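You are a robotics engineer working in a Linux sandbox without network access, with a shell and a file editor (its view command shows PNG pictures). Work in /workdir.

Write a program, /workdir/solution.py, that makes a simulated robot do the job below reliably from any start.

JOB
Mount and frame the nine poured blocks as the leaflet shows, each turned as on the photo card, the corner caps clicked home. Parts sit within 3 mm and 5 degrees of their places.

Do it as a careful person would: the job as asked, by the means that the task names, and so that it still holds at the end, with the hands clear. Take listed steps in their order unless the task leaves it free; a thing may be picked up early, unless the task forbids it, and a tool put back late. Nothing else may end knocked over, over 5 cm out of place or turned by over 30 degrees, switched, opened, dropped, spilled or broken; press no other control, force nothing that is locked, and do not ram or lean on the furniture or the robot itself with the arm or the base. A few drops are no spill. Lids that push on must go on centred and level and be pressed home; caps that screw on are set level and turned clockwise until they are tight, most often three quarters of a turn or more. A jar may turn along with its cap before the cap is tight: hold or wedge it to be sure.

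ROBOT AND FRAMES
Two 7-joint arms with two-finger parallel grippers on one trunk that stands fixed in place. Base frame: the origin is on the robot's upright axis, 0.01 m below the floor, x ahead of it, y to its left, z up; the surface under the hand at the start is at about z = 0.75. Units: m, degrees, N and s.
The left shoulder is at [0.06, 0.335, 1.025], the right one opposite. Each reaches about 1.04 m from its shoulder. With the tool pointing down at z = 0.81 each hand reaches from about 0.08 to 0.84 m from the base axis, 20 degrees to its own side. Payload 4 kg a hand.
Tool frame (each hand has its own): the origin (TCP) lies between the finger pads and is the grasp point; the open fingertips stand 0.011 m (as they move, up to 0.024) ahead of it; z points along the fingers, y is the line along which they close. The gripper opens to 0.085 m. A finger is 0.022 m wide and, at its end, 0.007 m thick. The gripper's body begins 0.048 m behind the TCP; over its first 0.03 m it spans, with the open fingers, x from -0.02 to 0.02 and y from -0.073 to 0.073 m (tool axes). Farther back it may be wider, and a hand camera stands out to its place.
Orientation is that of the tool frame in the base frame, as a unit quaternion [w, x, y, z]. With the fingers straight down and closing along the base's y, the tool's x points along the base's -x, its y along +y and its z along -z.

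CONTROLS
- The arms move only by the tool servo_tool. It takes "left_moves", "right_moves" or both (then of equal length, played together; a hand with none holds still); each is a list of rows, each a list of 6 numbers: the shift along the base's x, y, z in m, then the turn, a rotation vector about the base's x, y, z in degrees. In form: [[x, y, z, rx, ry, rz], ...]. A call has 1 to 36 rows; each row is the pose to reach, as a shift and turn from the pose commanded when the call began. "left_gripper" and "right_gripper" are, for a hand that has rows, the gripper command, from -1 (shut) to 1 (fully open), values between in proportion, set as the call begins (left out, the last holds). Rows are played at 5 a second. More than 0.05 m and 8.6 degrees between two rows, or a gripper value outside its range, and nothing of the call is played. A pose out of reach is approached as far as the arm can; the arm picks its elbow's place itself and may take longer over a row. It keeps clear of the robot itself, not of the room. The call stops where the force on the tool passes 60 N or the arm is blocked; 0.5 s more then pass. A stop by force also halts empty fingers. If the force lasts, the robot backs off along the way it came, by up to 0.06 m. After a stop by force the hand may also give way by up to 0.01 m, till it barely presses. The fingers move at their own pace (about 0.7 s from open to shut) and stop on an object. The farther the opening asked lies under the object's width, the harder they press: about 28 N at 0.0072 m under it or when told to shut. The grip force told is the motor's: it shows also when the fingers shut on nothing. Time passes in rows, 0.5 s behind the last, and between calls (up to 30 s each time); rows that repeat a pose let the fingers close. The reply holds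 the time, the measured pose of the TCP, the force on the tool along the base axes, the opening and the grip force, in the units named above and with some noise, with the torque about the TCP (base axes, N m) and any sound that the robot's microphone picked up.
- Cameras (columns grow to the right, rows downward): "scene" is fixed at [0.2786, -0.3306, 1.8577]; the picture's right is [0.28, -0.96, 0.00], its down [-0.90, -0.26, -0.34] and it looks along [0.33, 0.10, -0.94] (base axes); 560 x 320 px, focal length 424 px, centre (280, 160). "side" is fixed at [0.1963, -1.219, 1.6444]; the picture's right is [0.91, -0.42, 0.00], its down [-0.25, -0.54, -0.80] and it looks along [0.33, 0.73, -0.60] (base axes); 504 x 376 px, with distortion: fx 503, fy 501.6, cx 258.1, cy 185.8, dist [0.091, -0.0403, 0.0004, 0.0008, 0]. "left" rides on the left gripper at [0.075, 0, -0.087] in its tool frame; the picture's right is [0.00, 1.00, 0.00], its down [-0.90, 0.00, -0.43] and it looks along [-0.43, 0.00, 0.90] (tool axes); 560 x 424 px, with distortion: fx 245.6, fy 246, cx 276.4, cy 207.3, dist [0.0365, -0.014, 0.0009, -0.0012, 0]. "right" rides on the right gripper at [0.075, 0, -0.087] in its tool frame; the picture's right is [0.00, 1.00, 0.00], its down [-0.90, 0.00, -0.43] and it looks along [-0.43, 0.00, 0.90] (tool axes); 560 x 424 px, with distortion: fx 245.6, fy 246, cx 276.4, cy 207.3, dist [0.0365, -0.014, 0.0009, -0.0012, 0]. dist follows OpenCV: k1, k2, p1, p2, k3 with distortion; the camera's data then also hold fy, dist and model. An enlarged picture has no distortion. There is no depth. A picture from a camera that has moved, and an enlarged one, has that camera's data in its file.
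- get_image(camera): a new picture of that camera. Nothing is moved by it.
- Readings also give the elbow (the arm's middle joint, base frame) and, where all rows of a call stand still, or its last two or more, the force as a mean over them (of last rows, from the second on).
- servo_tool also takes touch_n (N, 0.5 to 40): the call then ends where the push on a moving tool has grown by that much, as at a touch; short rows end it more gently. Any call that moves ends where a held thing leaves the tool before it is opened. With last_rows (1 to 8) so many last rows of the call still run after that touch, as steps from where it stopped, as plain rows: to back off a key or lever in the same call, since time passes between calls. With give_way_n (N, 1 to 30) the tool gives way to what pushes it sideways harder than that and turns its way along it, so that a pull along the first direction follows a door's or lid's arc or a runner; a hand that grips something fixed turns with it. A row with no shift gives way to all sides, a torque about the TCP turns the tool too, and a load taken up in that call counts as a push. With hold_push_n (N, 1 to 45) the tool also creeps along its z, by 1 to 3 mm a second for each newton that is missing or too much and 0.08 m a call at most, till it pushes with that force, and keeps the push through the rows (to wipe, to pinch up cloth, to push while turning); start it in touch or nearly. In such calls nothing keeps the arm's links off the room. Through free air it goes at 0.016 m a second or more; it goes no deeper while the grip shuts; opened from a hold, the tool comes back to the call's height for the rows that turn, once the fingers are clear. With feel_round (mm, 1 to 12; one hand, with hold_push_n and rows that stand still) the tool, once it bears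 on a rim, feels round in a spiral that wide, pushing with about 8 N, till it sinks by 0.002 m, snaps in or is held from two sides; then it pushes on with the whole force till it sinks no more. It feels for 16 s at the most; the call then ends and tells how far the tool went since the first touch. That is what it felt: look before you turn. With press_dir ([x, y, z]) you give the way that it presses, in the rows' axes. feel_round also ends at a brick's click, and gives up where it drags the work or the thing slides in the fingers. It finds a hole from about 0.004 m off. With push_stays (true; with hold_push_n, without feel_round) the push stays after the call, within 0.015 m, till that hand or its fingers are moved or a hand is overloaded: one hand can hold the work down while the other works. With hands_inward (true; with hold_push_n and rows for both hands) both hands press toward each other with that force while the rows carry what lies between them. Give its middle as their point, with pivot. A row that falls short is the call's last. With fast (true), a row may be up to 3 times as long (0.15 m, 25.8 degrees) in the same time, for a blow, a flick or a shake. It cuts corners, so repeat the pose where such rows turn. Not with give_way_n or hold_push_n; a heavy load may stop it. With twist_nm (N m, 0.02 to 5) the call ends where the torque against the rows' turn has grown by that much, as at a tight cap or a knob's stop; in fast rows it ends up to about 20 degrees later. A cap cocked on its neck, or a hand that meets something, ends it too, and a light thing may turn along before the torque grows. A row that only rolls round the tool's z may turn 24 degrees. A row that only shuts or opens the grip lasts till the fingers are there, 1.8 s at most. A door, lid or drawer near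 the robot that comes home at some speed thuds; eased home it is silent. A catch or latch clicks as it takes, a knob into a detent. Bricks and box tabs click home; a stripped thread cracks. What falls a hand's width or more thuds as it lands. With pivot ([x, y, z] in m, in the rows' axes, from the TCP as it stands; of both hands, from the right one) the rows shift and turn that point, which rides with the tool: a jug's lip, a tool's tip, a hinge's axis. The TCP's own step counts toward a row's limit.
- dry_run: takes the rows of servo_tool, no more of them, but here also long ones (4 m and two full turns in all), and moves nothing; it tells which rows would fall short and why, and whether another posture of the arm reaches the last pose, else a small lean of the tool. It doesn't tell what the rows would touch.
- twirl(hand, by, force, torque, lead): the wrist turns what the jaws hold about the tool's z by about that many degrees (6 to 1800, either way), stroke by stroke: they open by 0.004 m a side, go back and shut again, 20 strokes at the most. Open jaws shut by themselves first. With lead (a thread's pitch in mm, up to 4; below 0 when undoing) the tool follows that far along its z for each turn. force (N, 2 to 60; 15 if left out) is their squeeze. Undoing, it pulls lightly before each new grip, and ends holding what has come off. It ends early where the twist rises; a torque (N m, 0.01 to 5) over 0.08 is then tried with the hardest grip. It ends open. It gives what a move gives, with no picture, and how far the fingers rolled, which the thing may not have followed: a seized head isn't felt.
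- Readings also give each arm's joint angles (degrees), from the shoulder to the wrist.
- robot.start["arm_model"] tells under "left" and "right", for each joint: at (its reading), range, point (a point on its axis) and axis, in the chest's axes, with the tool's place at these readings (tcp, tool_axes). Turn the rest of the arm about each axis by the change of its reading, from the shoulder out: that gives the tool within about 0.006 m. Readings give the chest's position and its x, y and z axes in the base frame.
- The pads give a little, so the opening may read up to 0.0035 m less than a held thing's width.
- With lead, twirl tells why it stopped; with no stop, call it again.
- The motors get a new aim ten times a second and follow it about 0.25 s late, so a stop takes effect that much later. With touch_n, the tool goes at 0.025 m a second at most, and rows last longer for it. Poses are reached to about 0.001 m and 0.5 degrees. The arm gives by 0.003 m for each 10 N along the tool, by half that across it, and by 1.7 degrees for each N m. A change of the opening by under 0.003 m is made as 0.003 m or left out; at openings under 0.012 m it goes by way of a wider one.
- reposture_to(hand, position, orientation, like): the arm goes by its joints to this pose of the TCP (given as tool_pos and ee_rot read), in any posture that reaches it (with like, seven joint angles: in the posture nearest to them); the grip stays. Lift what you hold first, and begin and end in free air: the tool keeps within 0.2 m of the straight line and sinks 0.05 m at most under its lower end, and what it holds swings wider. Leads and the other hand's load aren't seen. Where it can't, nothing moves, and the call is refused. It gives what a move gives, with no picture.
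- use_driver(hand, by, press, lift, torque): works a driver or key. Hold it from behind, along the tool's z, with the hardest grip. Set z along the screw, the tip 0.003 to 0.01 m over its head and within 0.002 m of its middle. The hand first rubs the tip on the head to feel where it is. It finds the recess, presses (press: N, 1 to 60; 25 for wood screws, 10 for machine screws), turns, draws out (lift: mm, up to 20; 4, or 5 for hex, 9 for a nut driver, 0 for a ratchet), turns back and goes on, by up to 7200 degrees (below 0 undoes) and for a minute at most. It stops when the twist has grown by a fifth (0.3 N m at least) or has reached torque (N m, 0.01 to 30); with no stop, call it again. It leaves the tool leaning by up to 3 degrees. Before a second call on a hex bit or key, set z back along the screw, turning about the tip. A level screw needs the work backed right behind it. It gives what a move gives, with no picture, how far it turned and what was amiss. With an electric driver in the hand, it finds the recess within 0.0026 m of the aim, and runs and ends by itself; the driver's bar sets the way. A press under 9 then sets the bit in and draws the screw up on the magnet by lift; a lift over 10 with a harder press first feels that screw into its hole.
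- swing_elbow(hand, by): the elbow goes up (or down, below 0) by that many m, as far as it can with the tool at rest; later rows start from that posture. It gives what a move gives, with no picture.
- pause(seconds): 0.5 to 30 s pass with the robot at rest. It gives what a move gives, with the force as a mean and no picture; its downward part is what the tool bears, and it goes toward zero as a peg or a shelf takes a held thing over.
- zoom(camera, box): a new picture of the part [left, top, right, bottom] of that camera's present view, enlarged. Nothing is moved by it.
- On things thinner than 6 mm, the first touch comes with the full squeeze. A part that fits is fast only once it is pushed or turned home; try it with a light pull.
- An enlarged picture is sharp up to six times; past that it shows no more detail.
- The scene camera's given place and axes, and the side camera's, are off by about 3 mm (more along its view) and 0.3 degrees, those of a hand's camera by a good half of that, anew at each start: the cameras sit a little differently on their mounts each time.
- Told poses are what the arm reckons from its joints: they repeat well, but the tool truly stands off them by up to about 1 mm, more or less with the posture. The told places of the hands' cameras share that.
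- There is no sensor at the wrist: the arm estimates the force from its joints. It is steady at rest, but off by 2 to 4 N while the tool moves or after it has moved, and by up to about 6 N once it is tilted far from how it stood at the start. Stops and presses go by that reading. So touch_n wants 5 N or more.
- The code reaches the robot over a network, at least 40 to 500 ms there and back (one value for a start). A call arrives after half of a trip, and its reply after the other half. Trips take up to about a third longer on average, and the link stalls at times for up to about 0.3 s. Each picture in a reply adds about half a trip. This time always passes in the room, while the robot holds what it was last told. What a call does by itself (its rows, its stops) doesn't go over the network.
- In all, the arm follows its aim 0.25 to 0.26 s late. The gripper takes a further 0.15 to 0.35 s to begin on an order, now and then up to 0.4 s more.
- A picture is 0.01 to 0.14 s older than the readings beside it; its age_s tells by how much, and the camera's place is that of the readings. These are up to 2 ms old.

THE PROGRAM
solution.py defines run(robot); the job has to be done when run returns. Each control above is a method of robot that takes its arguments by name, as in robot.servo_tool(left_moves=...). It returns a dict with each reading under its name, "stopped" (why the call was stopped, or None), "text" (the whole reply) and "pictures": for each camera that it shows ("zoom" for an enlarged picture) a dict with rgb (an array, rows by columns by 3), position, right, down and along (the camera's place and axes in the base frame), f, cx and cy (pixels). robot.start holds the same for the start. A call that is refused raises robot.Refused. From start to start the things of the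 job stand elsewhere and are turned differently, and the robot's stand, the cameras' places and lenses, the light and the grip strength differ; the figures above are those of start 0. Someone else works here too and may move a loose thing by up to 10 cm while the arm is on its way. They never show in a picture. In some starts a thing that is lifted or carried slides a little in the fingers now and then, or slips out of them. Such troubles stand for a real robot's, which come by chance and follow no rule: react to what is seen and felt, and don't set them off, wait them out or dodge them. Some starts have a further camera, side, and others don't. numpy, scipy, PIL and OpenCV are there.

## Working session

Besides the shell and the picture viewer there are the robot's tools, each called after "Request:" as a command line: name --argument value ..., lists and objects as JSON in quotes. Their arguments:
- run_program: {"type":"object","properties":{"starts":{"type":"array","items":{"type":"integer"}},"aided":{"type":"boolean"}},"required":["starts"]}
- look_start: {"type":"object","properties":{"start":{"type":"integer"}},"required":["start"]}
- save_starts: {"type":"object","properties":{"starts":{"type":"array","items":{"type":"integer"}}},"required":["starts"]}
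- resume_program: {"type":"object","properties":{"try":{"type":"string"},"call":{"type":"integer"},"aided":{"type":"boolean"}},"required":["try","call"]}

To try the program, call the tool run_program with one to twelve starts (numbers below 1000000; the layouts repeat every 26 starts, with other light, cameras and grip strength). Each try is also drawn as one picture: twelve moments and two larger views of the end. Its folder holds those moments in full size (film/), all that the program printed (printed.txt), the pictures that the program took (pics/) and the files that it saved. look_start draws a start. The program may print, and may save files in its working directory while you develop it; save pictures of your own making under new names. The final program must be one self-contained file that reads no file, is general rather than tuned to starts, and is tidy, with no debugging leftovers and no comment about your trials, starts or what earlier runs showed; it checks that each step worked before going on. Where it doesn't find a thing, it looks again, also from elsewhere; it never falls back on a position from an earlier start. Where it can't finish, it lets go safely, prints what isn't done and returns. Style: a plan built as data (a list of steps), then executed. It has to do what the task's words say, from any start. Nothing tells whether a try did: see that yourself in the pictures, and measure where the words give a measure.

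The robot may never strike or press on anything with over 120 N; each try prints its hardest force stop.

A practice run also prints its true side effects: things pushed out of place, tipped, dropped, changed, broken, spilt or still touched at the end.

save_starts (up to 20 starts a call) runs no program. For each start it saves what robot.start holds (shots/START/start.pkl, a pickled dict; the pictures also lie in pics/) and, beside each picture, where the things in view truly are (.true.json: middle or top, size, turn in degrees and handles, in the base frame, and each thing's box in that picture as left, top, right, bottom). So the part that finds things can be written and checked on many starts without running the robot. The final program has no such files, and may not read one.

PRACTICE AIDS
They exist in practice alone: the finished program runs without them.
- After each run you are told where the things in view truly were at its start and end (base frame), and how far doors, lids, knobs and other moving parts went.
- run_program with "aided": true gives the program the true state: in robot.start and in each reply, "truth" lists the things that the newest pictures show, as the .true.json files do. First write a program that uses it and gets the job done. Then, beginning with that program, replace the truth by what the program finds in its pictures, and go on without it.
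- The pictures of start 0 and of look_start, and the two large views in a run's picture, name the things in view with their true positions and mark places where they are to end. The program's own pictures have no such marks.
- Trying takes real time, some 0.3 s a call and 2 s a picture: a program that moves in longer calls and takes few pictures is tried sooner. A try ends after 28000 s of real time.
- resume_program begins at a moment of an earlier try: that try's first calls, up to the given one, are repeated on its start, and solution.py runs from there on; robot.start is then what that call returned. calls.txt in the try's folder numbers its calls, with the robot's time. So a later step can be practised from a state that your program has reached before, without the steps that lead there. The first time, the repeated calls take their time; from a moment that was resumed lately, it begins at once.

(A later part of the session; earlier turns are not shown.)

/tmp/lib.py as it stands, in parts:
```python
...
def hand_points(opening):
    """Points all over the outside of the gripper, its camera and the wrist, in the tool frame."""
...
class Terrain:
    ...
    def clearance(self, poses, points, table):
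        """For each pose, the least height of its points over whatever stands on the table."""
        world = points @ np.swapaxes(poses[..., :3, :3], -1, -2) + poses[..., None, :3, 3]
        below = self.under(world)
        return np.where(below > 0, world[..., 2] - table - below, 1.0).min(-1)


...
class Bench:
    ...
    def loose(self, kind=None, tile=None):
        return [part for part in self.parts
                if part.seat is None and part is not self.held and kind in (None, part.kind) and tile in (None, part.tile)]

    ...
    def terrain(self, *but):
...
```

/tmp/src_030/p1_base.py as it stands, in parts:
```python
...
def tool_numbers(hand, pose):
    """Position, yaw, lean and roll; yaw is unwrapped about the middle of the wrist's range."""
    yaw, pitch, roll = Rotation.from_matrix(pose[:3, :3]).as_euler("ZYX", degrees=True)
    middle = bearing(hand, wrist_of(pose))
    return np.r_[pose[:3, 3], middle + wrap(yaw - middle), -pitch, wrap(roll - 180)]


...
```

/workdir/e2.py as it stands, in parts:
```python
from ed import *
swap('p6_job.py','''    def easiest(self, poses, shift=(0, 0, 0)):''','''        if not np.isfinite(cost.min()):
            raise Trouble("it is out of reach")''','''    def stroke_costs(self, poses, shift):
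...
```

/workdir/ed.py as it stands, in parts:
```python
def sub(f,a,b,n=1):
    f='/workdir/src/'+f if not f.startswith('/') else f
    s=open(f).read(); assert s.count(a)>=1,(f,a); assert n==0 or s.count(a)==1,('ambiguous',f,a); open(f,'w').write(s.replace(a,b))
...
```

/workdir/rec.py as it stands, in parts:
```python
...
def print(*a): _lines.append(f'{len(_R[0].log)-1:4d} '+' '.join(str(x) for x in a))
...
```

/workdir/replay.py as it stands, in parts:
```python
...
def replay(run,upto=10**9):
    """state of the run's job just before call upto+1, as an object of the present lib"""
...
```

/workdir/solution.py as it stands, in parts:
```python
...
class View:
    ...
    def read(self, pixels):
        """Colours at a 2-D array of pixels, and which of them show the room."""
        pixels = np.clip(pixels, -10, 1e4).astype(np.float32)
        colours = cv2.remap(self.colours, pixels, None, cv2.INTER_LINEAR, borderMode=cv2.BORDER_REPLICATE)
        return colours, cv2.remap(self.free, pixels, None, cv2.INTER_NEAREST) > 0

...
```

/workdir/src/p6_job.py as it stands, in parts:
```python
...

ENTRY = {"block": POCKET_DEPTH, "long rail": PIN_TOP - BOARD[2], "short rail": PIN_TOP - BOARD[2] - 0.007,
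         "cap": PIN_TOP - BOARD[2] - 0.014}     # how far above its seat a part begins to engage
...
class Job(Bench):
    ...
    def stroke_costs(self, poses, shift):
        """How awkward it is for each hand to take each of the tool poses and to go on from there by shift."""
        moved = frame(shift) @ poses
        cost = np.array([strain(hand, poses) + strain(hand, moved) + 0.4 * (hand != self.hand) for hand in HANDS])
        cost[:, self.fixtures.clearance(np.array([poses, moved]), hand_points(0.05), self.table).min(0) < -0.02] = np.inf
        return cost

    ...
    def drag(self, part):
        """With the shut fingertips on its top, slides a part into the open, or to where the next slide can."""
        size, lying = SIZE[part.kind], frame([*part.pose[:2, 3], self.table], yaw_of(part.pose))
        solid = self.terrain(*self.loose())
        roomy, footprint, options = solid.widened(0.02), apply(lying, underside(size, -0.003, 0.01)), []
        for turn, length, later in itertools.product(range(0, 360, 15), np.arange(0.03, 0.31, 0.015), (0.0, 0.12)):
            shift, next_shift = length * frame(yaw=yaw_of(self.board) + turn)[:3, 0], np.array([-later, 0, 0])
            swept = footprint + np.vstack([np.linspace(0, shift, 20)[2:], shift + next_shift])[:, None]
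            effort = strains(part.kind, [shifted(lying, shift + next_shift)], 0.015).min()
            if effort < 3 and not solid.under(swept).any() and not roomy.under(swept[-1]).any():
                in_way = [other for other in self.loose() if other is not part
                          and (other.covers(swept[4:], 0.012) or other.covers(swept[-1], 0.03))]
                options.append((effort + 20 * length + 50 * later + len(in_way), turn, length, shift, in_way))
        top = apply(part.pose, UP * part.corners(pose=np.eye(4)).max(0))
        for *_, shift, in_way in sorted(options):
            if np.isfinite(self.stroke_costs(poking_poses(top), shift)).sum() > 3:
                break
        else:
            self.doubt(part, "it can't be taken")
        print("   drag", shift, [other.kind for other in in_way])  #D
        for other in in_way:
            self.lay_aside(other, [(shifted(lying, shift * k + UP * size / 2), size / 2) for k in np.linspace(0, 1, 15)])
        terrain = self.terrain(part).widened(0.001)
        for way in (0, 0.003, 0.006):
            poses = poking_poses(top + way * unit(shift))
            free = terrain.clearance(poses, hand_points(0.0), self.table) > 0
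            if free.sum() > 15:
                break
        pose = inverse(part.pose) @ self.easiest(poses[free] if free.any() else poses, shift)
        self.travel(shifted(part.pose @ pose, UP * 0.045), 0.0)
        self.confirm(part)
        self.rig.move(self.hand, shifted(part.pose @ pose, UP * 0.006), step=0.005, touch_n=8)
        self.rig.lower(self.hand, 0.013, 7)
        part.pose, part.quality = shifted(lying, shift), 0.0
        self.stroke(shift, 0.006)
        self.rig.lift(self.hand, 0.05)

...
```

View /tmp/m.png

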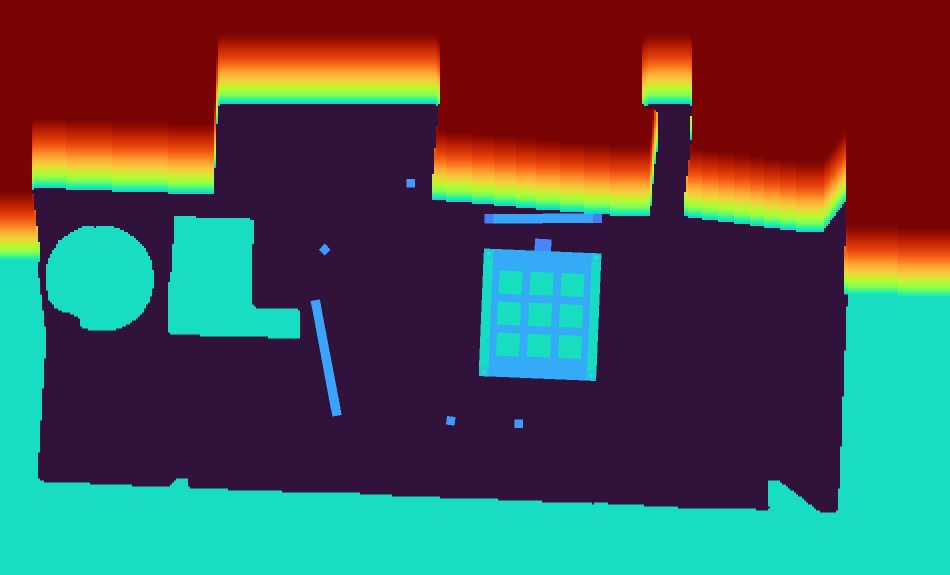

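```bash
cd /workdir && python3 - <<'E'
from ed import *
sub('p6_job.py','itertools.product(range(0, 360, 15), np.arange(0.03, 0.31, 0.015), (0.0, 0.12))','itertools.product(range(0, 360, 5), np.arange(0.03, 0.31, 0.015), (0.0, 0.12))')
sub('p6_job.py','shift)).sum() > 3:','shift)).any():')
sub('p6_job.py','''            free = terrain.clearance(poses, hand_points(0.0), self.table) > 0
            if free.sum() > 15:
''','''            free = terrain.clearance(poses, hand_points(0.0), self.table) > 0
            free &= np.isfinite(self.stroke_costs(poses, shift)).any(0)
            if free.sum() > 5:
''')
E
cat > t42.py <<'E'
from replay import *
import time
j=replay('runs/031_start237',388)
r=[p for p in j.loose('short rail') if p.turned][0]
j.use=lambda h:print('use',h)
t=time.time()
def tr(g,o=None): print('travel',g[:3,3],tool_numbers('right',g),time.time()-t); raise SystemExit
j.travel=tr
j.drag(r)
E
timeout 550 python3 t42.py 2>&1 | tail; sed -n 140,462p src/p1_base.py; cat src/p2_card.py
```

```text
   drag [-0.0577 -0.2638  0.    ] []
use right
travel [ 0.8129 -0.1426  0.8169] [ 0.8129 -0.1426  0.8169 15.     20.      0.    ] 1.1515130996704102

def wrist_angles(hand, pose):
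    """With the elbow up: how far the tool is bent down from the forearm (zero if too far), and the last joint's angle."""
    arm = wrist_of(pose) - SHOULDER[hand]
    length, outward = np.linalg.norm(arm, axis=-1, keepdims=True), unit(arm * [1, 1, 0])
    rise = np.arcsin(arm[..., 2:] / length) - np.arccos(
        np.clip((FOREARM ** 2 + length ** 2 - UPPER_ARM ** 2) / (2 * FOREARM * length), -1, 1))
    forearm, below = np.cos(rise) * outward + np.sin(rise) * UP, np.sin(rise) * outward - np.cos(rise) * UP
    bend = np.degrees(np.arcsin(np.clip((pose[..., :3, 2] * below).sum(-1), -1, 1)))
    forearm = (forearm[..., None] * pose[..., :3, :3]).sum(-2)
    return np.where(forearm[..., 2] > np.cos(np.radians(MOST_BEND)), bend, 0.0), heading(forearm)


def reachable(hand, pose, spare=0.0):
    wrist = wrist_of(pose)
    bend, twist = wrist_angles(hand, pose)
    return ((stretch(hand, pose) < REACH - spare) & (wrist[..., 0] > 0.2)
            & (np.linalg.norm((wrist - SHOULDER[hand])[..., :2], axis=-1) > 0.27)
            & (bend > LEAST_BEND + 200 * spare) & (abs(twist) < 152 - 500 * spare)
            & (abs(wrap(yaw_of(pose) - bearing(hand, wrist))) < 170))


def fingertip(opening):
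    """How far the fingertips stand ahead of the TCP."""
    return np.sqrt(0.0565 ** 2 - (opening / 2 - 0.0065) ** 2) - 0.0325


def gripper_hulls(opening):
    """The gripper as convex pieces, each given by its corners in the tool frame."""
    def piece(*sections):
        return np.array([[sign * x, y, z] for x, inner, outer, z in sections
                         for sign in (-1, 1) for y in (inner, outer)])
    y, z = opening / 2, fingertip(opening)
    half = [piece((0.011, y, y + 0.007, z), (0.011, y, y + 0.0145, z - 0.038)),
            piece((0.0135, y, y + 0.021, z - 0.037), (0.0145, y + 0.004, y + 0.026, z - 0.068)),
            piece((0.0135, y + 0.015, y + 0.03, z - 0.046), (0.0145, 0.03, 0.068, -0.09)),
            piece((0.0195, y + 0.001, y + 0.02, z - 0.046), (0.0195, 0.004, 0.022, -0.087))]
    return half + [hull * [1, -1, 1] for hull in half] + [
        piece((0.02, -0.022, 0.022, -0.055), (0.031, -0.04, 0.04, -0.085))]


CAMERA_MOUNT = frame([0.075, 0, -0.087], rotation=np.array([[0, -0.9028, -0.43], [1, 0, 0], [0, -0.43, 0.9028]]))


# ---------------------------------------------------------------- pictures

class View:
    """A picture of a hand camera, with the means to go between the room and its pixels."""

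    def __init__(self, picture, tool, opening, correction):
        self.rgb = np.ascontiguousarray(picture["rgb"])
        self.colours = self.rgb.astype(np.float32)
        self.focal = np.array([picture["f"], picture.get("fy", picture["f"])], float)
        self.centre = np.array([picture["cx"], picture["cy"]], float) - 0.5
        self.distortion = np.array(picture.get("dist", np.zeros(5)), float)
        u, _, vt = np.linalg.svd(np.array([picture["right"], picture["down"], picture["along"]], float).T)
        self.told = frame(picture["position"], rotation=u @ vt)
        self.tool, self.opening = tool, opening
        self.correct(correction)

    def correct(self, correction):
        """Takes on a correction of the camera's mount and masks the gripper."""
        self.pose = self.told @ correction
        self.eye = self.pose[:3, 3]
        self.free = np.ones(self.rgb.shape[:2], np.uint8)
        for hull in gripper_hulls(self.opening):
            corners = (hull[:, None] + 0.0012 * CORNERS).reshape(-1, 3)
            pixels = self.project(apply(self.tool, corners))
            cv2.fillConvexPoly(self.free, cv2.convexHull(np.clip(pixels, -2e4, 2e4).astype(np.int32)), 0)

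    def project(self, points):
        local = (points - self.eye) @ self.pose[:3, :3]
        depth = np.maximum(local[..., 2], 1e-3)
        x, y = local[..., 0] / depth, local[..., 1] / depth
        if self.distortion.any():
            k1, k2, p1, p2, k3 = self.distortion
            r2 = np.minimum(x * x + y * y, 2.5)
            gain = 1 + r2 * (k1 + r2 * (k2 + r2 * k3)) + 2 * np.clip(p1 * y + p2 * x, -0.01, 0.01)
            x, y = x * gain + p2 * r2, y * gain + p1 * r2
        return np.stack([x, y], axis=-1) * self.focal + self.centre

    def normalised(self, pixels):
        scaled = (np.asarray(pixels, float).reshape(-1, 1, 2) - self.centre) / self.focal
        return cv2.undistortPoints(scaled, np.eye(3), self.distortion).reshape(-1, 2)

    def read(self, pixels):
        """Colours at a 2-D array of pixels, and which of them show the room."""
        pixels = np.clip(pixels, -10, 1e4).astype(np.float32)
        colours = cv2.remap(self.colours, pixels, None, cv2.INTER_LINEAR, borderMode=cv2.BORDER_REPLICATE)
        return colours, cv2.remap(self.free, pixels, None, cv2.INTER_NEAREST) > 0

    def sample(self, points):
        return self.read(self.project(points))

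    def shows(self, points):
        pixels = np.clip(self.project(np.reshape(points, (-1, 1, 3))), -10, 1e4).astype(np.float32)
        return cv2.remap(self.free, pixels, None, cv2.INTER_NEAREST).ravel() > 0


def hidden(eye, points, boxes):
    """Which points lie, as seen from eye, behind one of the boxes (pose, half sizes)."""
    result = np.zeros(len(points), bool)
    for pose, half in boxes:
        back = inverse(pose)
        start = apply(back, points)
        way = apply(back, eye) - start + 1e-12
        first, second = (-half - start) / way, (half - start) / way
        enter, leave = np.minimum(first, second).max(1), np.maximum(first, second).min(1)
        result |= (enter < leave) & (leave > 0) & (enter < 1)
    return result


# ---------------------------------------------------------------- fitting outlines
# An outline is an array of rows: a point, the edge's direction there, and the way out of the
# thing across that edge. A slack tells how far a pose may be off along and about its own axes
# (m, degrees).

FIXED = [1e-5] * 3 + [1e-3] * 3
STILL = [0.0015, 0.0015, 0.0004, 0.2, 0.2, 1]
LYING = [0.008, 0.008, 0.0006, 0.2, 0.2, 10]
TUMBLED = [0.008, 0.008, 0.012, 12, 12, 10]


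def edge(start, end, outward, spacing=0.004, margin=0.002):
    start, end = np.asarray(start, float), np.asarray(end, float)
    length = np.linalg.norm(end - start)
    along = (end - start) / length
    steps = np.linspace(margin, length - margin, max(2, int(length / spacing)))
    return np.hstack([start + steps[:, None] * along, np.tile(np.r_[along, outward], (len(steps), 1))])


def ring(centre, radius, count=32):
    angles = np.linspace(0, 2 * np.pi, count, endpoint=False)
    outward = np.c_[np.cos(angles), np.sin(angles), np.zeros(count)]
    return np.hstack([centre + radius * outward, np.cross(UP, outward), outward])


def flanks(centre, radius, low, high, eye, spacing):
    """The two upright sides of a cylinder as seen from eye."""
    across = unit(np.cross(UP, eye - centre))
    return np.vstack([edge(centre + radius * side + UP * low, centre + radius * side + UP * high,
                           side, spacing, 0.001) for side in (across, -across)])


def placed(pose, outline):
    return (outline.reshape(-1, 3) @ pose[:3, :3].T).reshape(-1, 9) + np.r_[pose[:3, 3], np.zeros(6)]


def turned_inside_out(outline):
    return outline * np.r_[np.ones(6), -np.ones(3)]


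def slope(profiles):
    return ndimage.gaussian_filter1d(profiles, 2.0, axis=1, order=1, mode="nearest")


def dark_to_light(colours):
    red = colours @ np.float32([0.6, 0.4, 0.0])
    return slope(red) / (red.mean(1, keepdims=True) + 20)


def any_change(colours):
    tints = colours / (colours.sum(2, keepdims=True) + 40)
    return (np.linalg.norm(slope(colours), axis=2) / (2.3 * colours.mean((1, 2))[:, None] + 40)
            + 2.3 * np.linalg.norm(slope(tints), axis=2))


@dataclass
class Shape:
    outline: Callable           # gives the outline as seen from an eye
    contrast: Callable          # rates colour profiles across it
    blockers: Sequence = ()     # boxes that may hide it


@dataclass
class Fit:
    pose: np.ndarray
    share: float = 0.0
    count: int = 0
    information: np.ndarray = field(default_factory=lambda: np.zeros((6, 6)))

    def good(self, share=0.6, count=20):
        return self.share >= share and self.count >= count


def seek_edges(view, pose, shape, reach):
    """Looks across each visible outline point for the edge in the picture."""
    outline = shape.outline(apply(inverse(pose), view.eye))
    points = apply(pose, outline[:, :3])
    visible = view.shows(points) & ~hidden(view.eye, points, shape.blockers)
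    if not visible.any():
        return None
    outline, points = outline[visible], points[visible]
    pixels = view.project(points)
    along = unit(view.project(points + 1e-4 * outline[:, 3:6] @ pose[:3, :3].T) - pixels)
    out = view.project(points + 1e-4 * outline[:, 6:9] @ pose[:3, :3].T) - pixels
    normal = along[:, ::-1] * [1, -1]
    normal *= np.where((normal * out).sum(1) < 0, -1, 1)[:, None]
    scale = view.focal[0] / np.maximum((points - view.eye) @ view.pose[:3, 2], 0.03)
    span = np.maximum(reach * scale, 2.0)
    steps = np.arange(-np.ceil(span.max()) - 2, np.ceil(span.max()) + 2.1, 0.5)
    lines = pixels[:, None] + steps[:, None] * normal[:, None]
    reads = [view.read(lines + offset * along[:, None]) for offset in (-1.5, 0, 1.5)]
    strength = shape.contrast(sum(colours for colours, _ in reads) / 3) * reads[1][1]
    peaks = (strength == ndimage.maximum_filter1d(strength, 3, axis=1)) & (abs(steps) <= span[:, None])
    rating = np.where(peaks, strength * (1 - 0.6 * (steps / span[:, None]) ** 2), 0)
    best, rows = np.clip(rating.argmax(1), 1, len(steps) - 2), np.arange(len(points))
    before, top, after = (strength[rows, best + k] for k in (-1, 0, 1))
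    offset = steps[best] + 0.25 * np.clip((after - before) / np.maximum(2 * top - before - after, 1e-9), -1, 1)
    weight = np.clip((top * peaks[rows, best] - 0.004) / 0.012, 0, 1)
    return view, outline[:, :3], pixels + offset[:, None] * normal, normal, weight, scale


def fit_shapes(views, pose, shapes, slack, reaches):
    """Moves pose till the shapes' outlines lie on the edges in the views."""
    start = pose
    stiffness = np.diag(1 / np.r_[slack[:3], np.radians(slack[3:])] ** 2)
    nudges = [from_twist(1e-5 * row) for row in np.eye(6)]
    for reach in reaches:
        found = [seek_edges(view, pose, shape, reach) for view in views for shape in shapes]
        found = [item for item in found if item is not None]
        if not found:
            return Fit(start)
        weight, scale = (np.concatenate([item[k] for item in found]) for k in (4, 5))
        noise = np.maximum(0.45, 0.00012 * scale)

        def misfit(trial):
            return np.concatenate([((view.project(apply(trial, points)) - pixels) * normal).sum(1)
                                   for view, points, pixels, normal, _, _ in found])

        for shrink in (1.0, 0.6, 0.4, 0.25, 0.15, 0.15):
            error = misfit(pose)
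            jacobian = np.stack([(misfit(pose @ nudge) - error) / 1e-5 for nudge in nudges], axis=1)
            width = np.maximum(2 * noise, shrink * reach * scale)
            trust = weight / (1 + (error / width) ** 2) ** 2 / (2 * noise) ** 2
            information = jacobian.T @ (jacobian * trust[:, None])
            pull = jacobian.T @ (trust * error) + stiffness @ to_twist(inverse(start) @ pose)
            pose = pose @ from_twist(-np.linalg.solve(information + stiffness, pull))
    agrees = (abs(misfit(pose)) < 2.5 * noise) & (weight > 0.15)
    return Fit(pose, agrees.mean(), int(agrees.sum()), information)


# ---------------------------------------------------------------- the board

def pin_outline(eye, pin):
    """The sides and the far rim of a pin, which is light on a dark ground."""
    rim = ring(pin + UP * (PIN_TOP - 0.001), PIN_RADIUS, 24)
    far = ((eye - rim[:, :3]) * rim[:, 6:]).sum(1) < 0
    return turned_inside_out(np.vstack([rim[far], flanks(pin, PIN_RADIUS, BOARD[2], PIN_TOP - 0.001, eye, 0.002)]))


def board_outline(eye, empty):
    """The edges of the dark mat, of its empty pockets and of the pins."""
    rows = [pin_outline(eye, pin) for pin in PINS]
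    for centre, half, sign in [(np.zeros(3), BOARD / 2, 1)] + [(POCKETS[k], np.full(3, POCKET / 2), -1) for k in empty]:
        for normal in SIDEWAYS:
            middle, along = centre + half * normal, half * np.cross(UP, normal)
            middle[2] = BOARD[2] - POCKET_DEPTH * ((eye - middle) @ (sign * normal) > 0)
            rows.append(edge(middle - along, middle + along, sign * normal, 0.005 if sign < 0 else 0.003, 0.004))
    return np.vstack(rows)


def spot_board(view, table, empty):
    """A rough pose of the board (either way round) from the pattern of its dark mat, and a score."""
    cell = 0.004
    points = grid(np.arange(0.15, 1.1, cell), np.arange(-0.65, 0.65, cell), table + BOARD[2])
    colours, seen = view.sample(points)
    warmth = np.log(colours[..., 0] + 8) * 2 - np.log(colours[..., 2] + 8)
    dark = np.where(seen, np.clip((np.percentile(warmth[seen], 65) - warmth - 0.6) / 0.3, -1, 1), 0)
    local = grid(*[np.arange(-48, 49) * cell] * 2)
    best = (-1.0, None)
    for yaw in range(-90, 90, 3):
        x, y, _ = np.moveaxis(apply(frame(yaw=-yaw), local), -1, 0)
        outside = np.maximum(abs(x) - BOARD[0] / 2, abs(y) - BOARD[1] / 2)
        pocket = ((np.maximum(abs(wrap(x, PITCH)), abs(wrap(y, PITCH))) < POCKET / 2)
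                  & (np.maximum(abs(x), abs(y)) < 1.5 * PITCH))
        mat = (outside < 0) & ~pocket
        light = ((outside > 0) & (outside < 0.012)) | (pocket & (len(empty) > 4))
        pattern = (mat / mat.sum() - light / light.sum()) / 2
        score = cv2.filter2D(dark.astype(np.float32), -1, pattern.astype(np.float32), borderType=cv2.BORDER_CONSTANT)
        if score.max() > best[0]:
            best = (score.max(), frame([*points.reshape(-1, 3)[score.argmax(), :2], table], yaw))
    return best


def goldness(colours):
    logs = np.log(colours + 8.0)
    return (logs[..., 0] + logs[..., 1]) / 2 - logs[..., 2]


def hanger_evidence(view, board):
    """How much the place beyond the board's +x edge looks like the brass hanger; None if unseen."""
    points = apply(board, grid(BOARD[0] / 2 + np.arange(0.004, 0.026, 0.001), np.arange(-0.02, 0.02, 0.001), 0.004))
    colours, seen = view.sample(points)
    if not seen.all():
        return None
    gold = goldness(colours)
    halves = np.split(gold - np.percentile(gold, 30), 2, axis=1)
    return min(np.percentile(half, 92) for half in halves)


def calibrate(views, fits, board):
    """The camera mount's correction and the board's pose that make all views of the board agree.

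    The board's height is known from touching it.
    """
    arm = np.diag(np.r_[[0.00025] * 3, [0.0008] * 3] ** 2)
    weights = [np.linalg.cholesky(np.linalg.inv(np.linalg.inv(fit.information + np.eye(6)) + arm)).T for fit in fits]
    seen = [inverse(view.pose) @ fit.pose for view, fit in zip(views, fits)]

    def level(x):
        return frame(board[:3, 3] + x[6:9], yaw_of(board) + np.degrees(x[9]))

    def misfit(x):
        back, correction = inverse(level(x)), from_twist(x[:6])
        return np.concatenate([weight @ to_twist(back @ view.told @ correction @ pose)
                               for weight, view, pose in zip(weights, views, seen)]
                              + [x[:3] / 0.002, x[3:6] / 0.004, x[8:9] / 0.0003])

    x = least_squares(misfit, np.zeros(10), x_scale=1e-3, loss="soft_l1", f_scale=2.0).x
    return from_twist(x[:6]), level(x)


# ---------------------------------------------------------------- the photo card

def spot_photo(view):
    """The corners (pixels, clockwise from top left) of the largest colourful four-sided patch."""
    low, high = view.rgb.min(2), view.rgb.max(2)
    hue = cv2.cvtColor(view.rgb, cv2.COLOR_RGB2HSV)[..., 0]
    vivid = (high - low > 0.45 * high) & (high > 60)
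    best, corners = 60, None
    for level in range(50, 200, 12):
        mask = cv2.morphologyEx(((low < level) & (view.free > 0)).astype(np.uint8), cv2.MORPH_OPEN, np.ones((3, 3)))
        for contour in cv2.findContours(mask, cv2.RETR_LIST, cv2.CHAIN_APPROX_SIMPLE)[0]:
            area = cv2.contourArea(contour)
            quad = cv2.approxPolyDP(cv2.convexHull(contour), 0.13 * np.sqrt(area), True)[:, 0]
            if area < 3000 or len(quad) != 4:
                continue
            inside, filled = np.zeros((2, *mask.shape), np.uint8)
            cv2.fillConvexPoly(inside, quad, 1)
            cv2.drawContours(filled, [contour], 0, 1, -1)
            likeness = (inside & filled).sum() / (inside | filled).sum()
            hues = np.sort(np.histogram(hue[(inside > 0) & vivid], 6, (0, 180))[0])
            score = hues[:4].sum() * likeness ** 8
            if likeness > 0.9 and score > best:
                quad = quad[np.argsort(heading(quad - quad.mean(0)))]
                best, corners = score, quad.astype(float)
    return corners


def photo_outline(_eye):
    return np.vstack([edge(PHOTO / 2 * (n - np.cross(UP, n)), PHOTO / 2 * (n + np.cross(UP, n)), n) for n in SIDEWAYS])


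def photo_corners(photo, margin):
    return apply(photo, CORNERS[::2] * [1, 1, 0] * (PHOTO / 2 + margin))


def locate_photo(view):
    corners = spot_photo(view)
    if corners is None:
        return None
    model = PHOTO / 2 * np.array([[1.0, 1, 0], [1, -1, 0], [-1, -1, 0], [-1, 1, 0]])
    _, turn, place = cv2.solvePnP(model, view.normalised(corners), np.eye(3), None, flags=cv2.SOLVEPNP_IPPE)
    rough = view.pose @ from_twist(np.r_[place.ravel(), turn.ravel()])
    fit = fit_shapes([view], rough, [Shape(photo_outline, dark_to_light)], [0.03] * 3 + [10] * 3, (0.012, 0.006, 0.003))
    return fit.pose if fit.good() else None


def overexposure(tile):
    """By how much more than a fifth of a tile is burnt out."""
    return max((np.median(tile, axis=-1) > 251).mean() - 0.2, 0.0)


def read_photo(view, photo):
    """The nine tiles, row by row from the hanger's side; None if the view doesn't show them all."""
    fit = fit_shapes([view], photo, [Shape(photo_outline, dark_to_light)], [0.01] * 3 + [3] * 3, (0.004, 0.002, 0.001))
    if not fit.good(0.8) or not view.shows(photo_corners(fit.pose, 0.007)).all():
        return None
    margin = grid(PHOTO / 2 + np.linspace(0.002, 0.006, 5), np.linspace(-0.025, 0.025, 50))
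    photo = max((fit.pose @ frame(yaw=yaw) for yaw in QUARTERS),
                key=lambda pose: np.ptp(goldness(view.sample(apply(pose, margin))[0]).mean(0)))
    steps = ((np.arange(90) + 0.5) / 90 - 0.5) * TILE
    samples = [view.sample(apply(photo, grid(steps, steps) + pocket * [1, 1, 0] * TILE_PITCH / PITCH))
               for pocket in POCKETS]
    return [colours for colours, _ in samples]
```

```bash
cd /workdir && cat chk.py; cat build.sh; ls runs/028_start220; ./build.sh final; python3 -m pyflakes solution.py 2>&1 | head; awk 'length>120' solution.py | wc -l; awk 'length>120 {print FILENAME":"FNR": "length}' src/*.py | wc -l; python3 - <<'E'
import ast,re
s=open('/workdir/solution.py').read()
t=ast.parse(s)
names=[n.name for n in ast.walk(t) if isinstance(n,(ast.FunctionDef,ast.ClassDef))]+[x.id for n in t.body if isinstance(n,ast.Assign) for x in ast.walk(n.targets[0]) if isinstance(x,ast.Name)]+[a.name for n in t.body if isinstance(n,(ast.Import,ast.ImportFrom)) for a in n.names]
print([n for n in names if len(re.findall(r'\b'+n+r'\b',s))<2])
E
awk 'length>120' solution.py
```

```text
from dev import *
for run in sys.argv[1:]:
    L=pickle.load(open(run+'/rec.pkl','rb')); first={}; worst={}
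    for i,(n,k,o) in enumerate(L):
        if isinstance(o,str): continue
        for t in o.get('truth') or []:
            if any(w in t['name'] for w in('block','rail','corner cap','backing')) or 'centre' not in t: continue
            first.setdefault(t['name'],set()).add(tuple(np.round(t['centre'],2)))
    print(run[5:],{k:len(v) for k,v in first.items() if len(v)>1}, 'heard',[(i,o['heard']) for i,(n,k,o) in enumerate(L) if not isinstance(o,str) and o.get('heard')],
      'maxF',max(np.linalg.norm(o[h+'_wrist_force']) for n,k,o in L if not isinstance(o,str) and 'left_wrist_force' in o for h in HANDS).round())
#!/bin/bash
cd /workdir
if [ "$1" = final ]; then cat src/p*.py | grep -v '#D$' > solution.py; else cat src/p*.py rec.py > solution.py; fi
python3 -B -c "import solution"
calls.txt
film
film.png
log.txt
pics
printed.txt
rec.pkl
solution.py
python3.13: No module named pyflakes
39
47
['run', 'numpy', 'linear_sum_assignment']
    """With the elbow up: how far the tool is bent down from the forearm (zero if too far), and the last joint's angle."""
    return sum(max(unit(view.eye - pose[:3, 3]) @ pose[:3, 2], 0) * (match_block(view, pose, tile)[1] - 0.35) for view in views)
    shape = Shape(lambda eye: part_outline(kind, eye, turned), brass_to_plain if kind == "cap" else any_change, blockers)
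    ends = [fit_shapes(views, fit.pose, [Shape(lambda eye: end_outline(eye, sign), any_change, blockers)], FIXED, (0.002,))
    for roll, (turned, yaw) in itertools.product((0,) if slack is LYING else (0, 1 / 3, -1 / 3), ATTITUDES["long rail"]):
        options[hand + "_moves"] = [np.r_[(pose - start)[:3, 3], np.degrees(to_twist(pose @ inverse(start))[3:])].tolist()
        picture = dict(self.lens[hand], position=camera[:3, 3], right=camera[:3, 0], down=camera[:3, 1], along=camera[:3, 2])
        if wrist_angles(hand, pose)[0] > LEAST_BEND + 3 and np.linalg.norm((wrist_of(pose) - SHOULDER[hand])[:2]) > 0.27:
        return [(self.pose @ attitude(self.kind, self.turned) @ pose, half + margin) for pose, half in solids(self.kind)]
    return grid(np.linspace(-0.011, 0.011, 23), fingertip(width) - np.linspace(0, 0.03, 31))[..., [0, 2, 1]].reshape(-1, 3)
                if part.seat is None and part is not self.held and kind in (None, part.kind) and tile in (None, part.tile)]
        ways = sorted(itertools.product(np.arange(0, 0.36, 0.006), (0, 0.06, 0.12, 0.2)), key=lambda w: w[0] + 0.7 * w[1])
            via = [at_height(pose, lowest + rise) for pose in detour] or [shifted(p, [-back, 0, 0]) for p in ends if back]
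        return min(HANDS, key=lambda hand: max(np.linalg.norm((point - SHOULDER[hand])[:2]), 0.78) - 0.02 * (hand == self.hand))
        moved = np.linalg.norm(apply(before, PINS) - apply(at_height(self.board, before[2, 3]), PINS), axis=1).max() > 0.004
        """The loose parts of these kinds that the views agree on: flat on the table, or else askew about rise above it."""
        area = {} if near is None else {"centre": near, "radius": 0.26 if rise is None or "block" not in kinds else 0.12}
            fit = fit_part(views, "cap", frame([*pose[:2, 3], floor], yaw_of(self.board)), LYING, (0.004, 0.002), blocks)
                                    (2, lying, [(tile, 2, 0), *itertools.product(self.empty_pockets(), [0], QUARTERS)])):
                blocks = [Part("block", fit.pose @ frame(yaw=yaw), which, quality, False, over) for which, over, yaw in ways]
        return not (doubts > 1 or in_board or off_table or hidden(eye, part.corners().mean(0, keepdims=True), covers)[0])
        """Updates the list of loose parts; what was known outweighs a sighting only if it was seen better in that place."""
        for spot in apply(frame(point, bearing(self.hand, point)), [[0, 0, 0], [0, 0.11, 0], [-0.08, 0, 0], [0, -0.11, 0]]):
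            sightings = best([part for rise in rises for part in self.recognise_by_shape(views, lost.tile, point + UP * rise)])
            penalty += 0.5 * ((np.linalg.norm(change[..., :3, 3], axis=-1) < 0.01) & (np.trace(change, 0, -2, -1) > 3.85))
        return poses[(taken.clearance(poses, footprint, self.table) > 0) & (tall.clearance(poses, footprint, self.table) > 0)]
        cost = cost + np.where((turns % 180 == 0) | (part.turned == 2), (ends / 35) ** 2 + abs(wanted - ends) / 4, np.inf)
        poses, points = (self.stops(part, room=0.05)[:, None] @ turned).reshape(-1, 4, 4), hand_points(part.width + 0.014)
        places = np.array([frame(spot + UP * z, yaw) for spot in spots for z in (0.03, 0.06, 0.1, 0.15) for yaw in (0, 180)])
            fine = (poses[..., 1, 2] * SIDE[hand] < 0) & (terrain.clearance(poses, hand_points(0.04), self.table) > 0.008)
        there = fit.good(0.45, 30) and (not pins or fit_shapes(views[1:], exact.pose, pins, FIXED, (0.0008,)).good(0.5, 4))
            stopped = self.rig.glide(self.hand, shifted(goal, UP * height) @ inverse(self.in_hand), step=0.005, touch_n=8)
                self.rig.move(hand, shifted(self.rig.aim[hand], 0.0017 * unit(self.board[:3, :2] @ seat[:2, 3])), rest=2)
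        cost[:, self.fixtures.clearance(np.array([poses, moved]), hand_points(0.05), self.table).min(0) < -0.02] = np.inf
        way = -UP - 0.2 * unit((pose[:3, 3] - SHOULDER[hand]) * [1, 1, 0])      # as the arm gives, this pushes straight down
            self.lay_aside(other, [(shifted(lying, shift * k + UP * size / 2), size / 2) for k in np.linspace(0, 1, 15)])
        return Step(name, "fit_cap" if kind == "cap" else "mount", kind=kind, tile=tile, seat=frame(position, yaw), tries=16)
    plan += [Step("measure where the parts lie", "measure_parts"), Step("bring the board within reach", "draw_board_in")]
    plan += [mount(f"{rows[2 * (k // 2)]} {columns[2 * (k % 2)]} cap", "cap", pin + UP * (BOARD[2] + SIZE["long rail"][2]))
```

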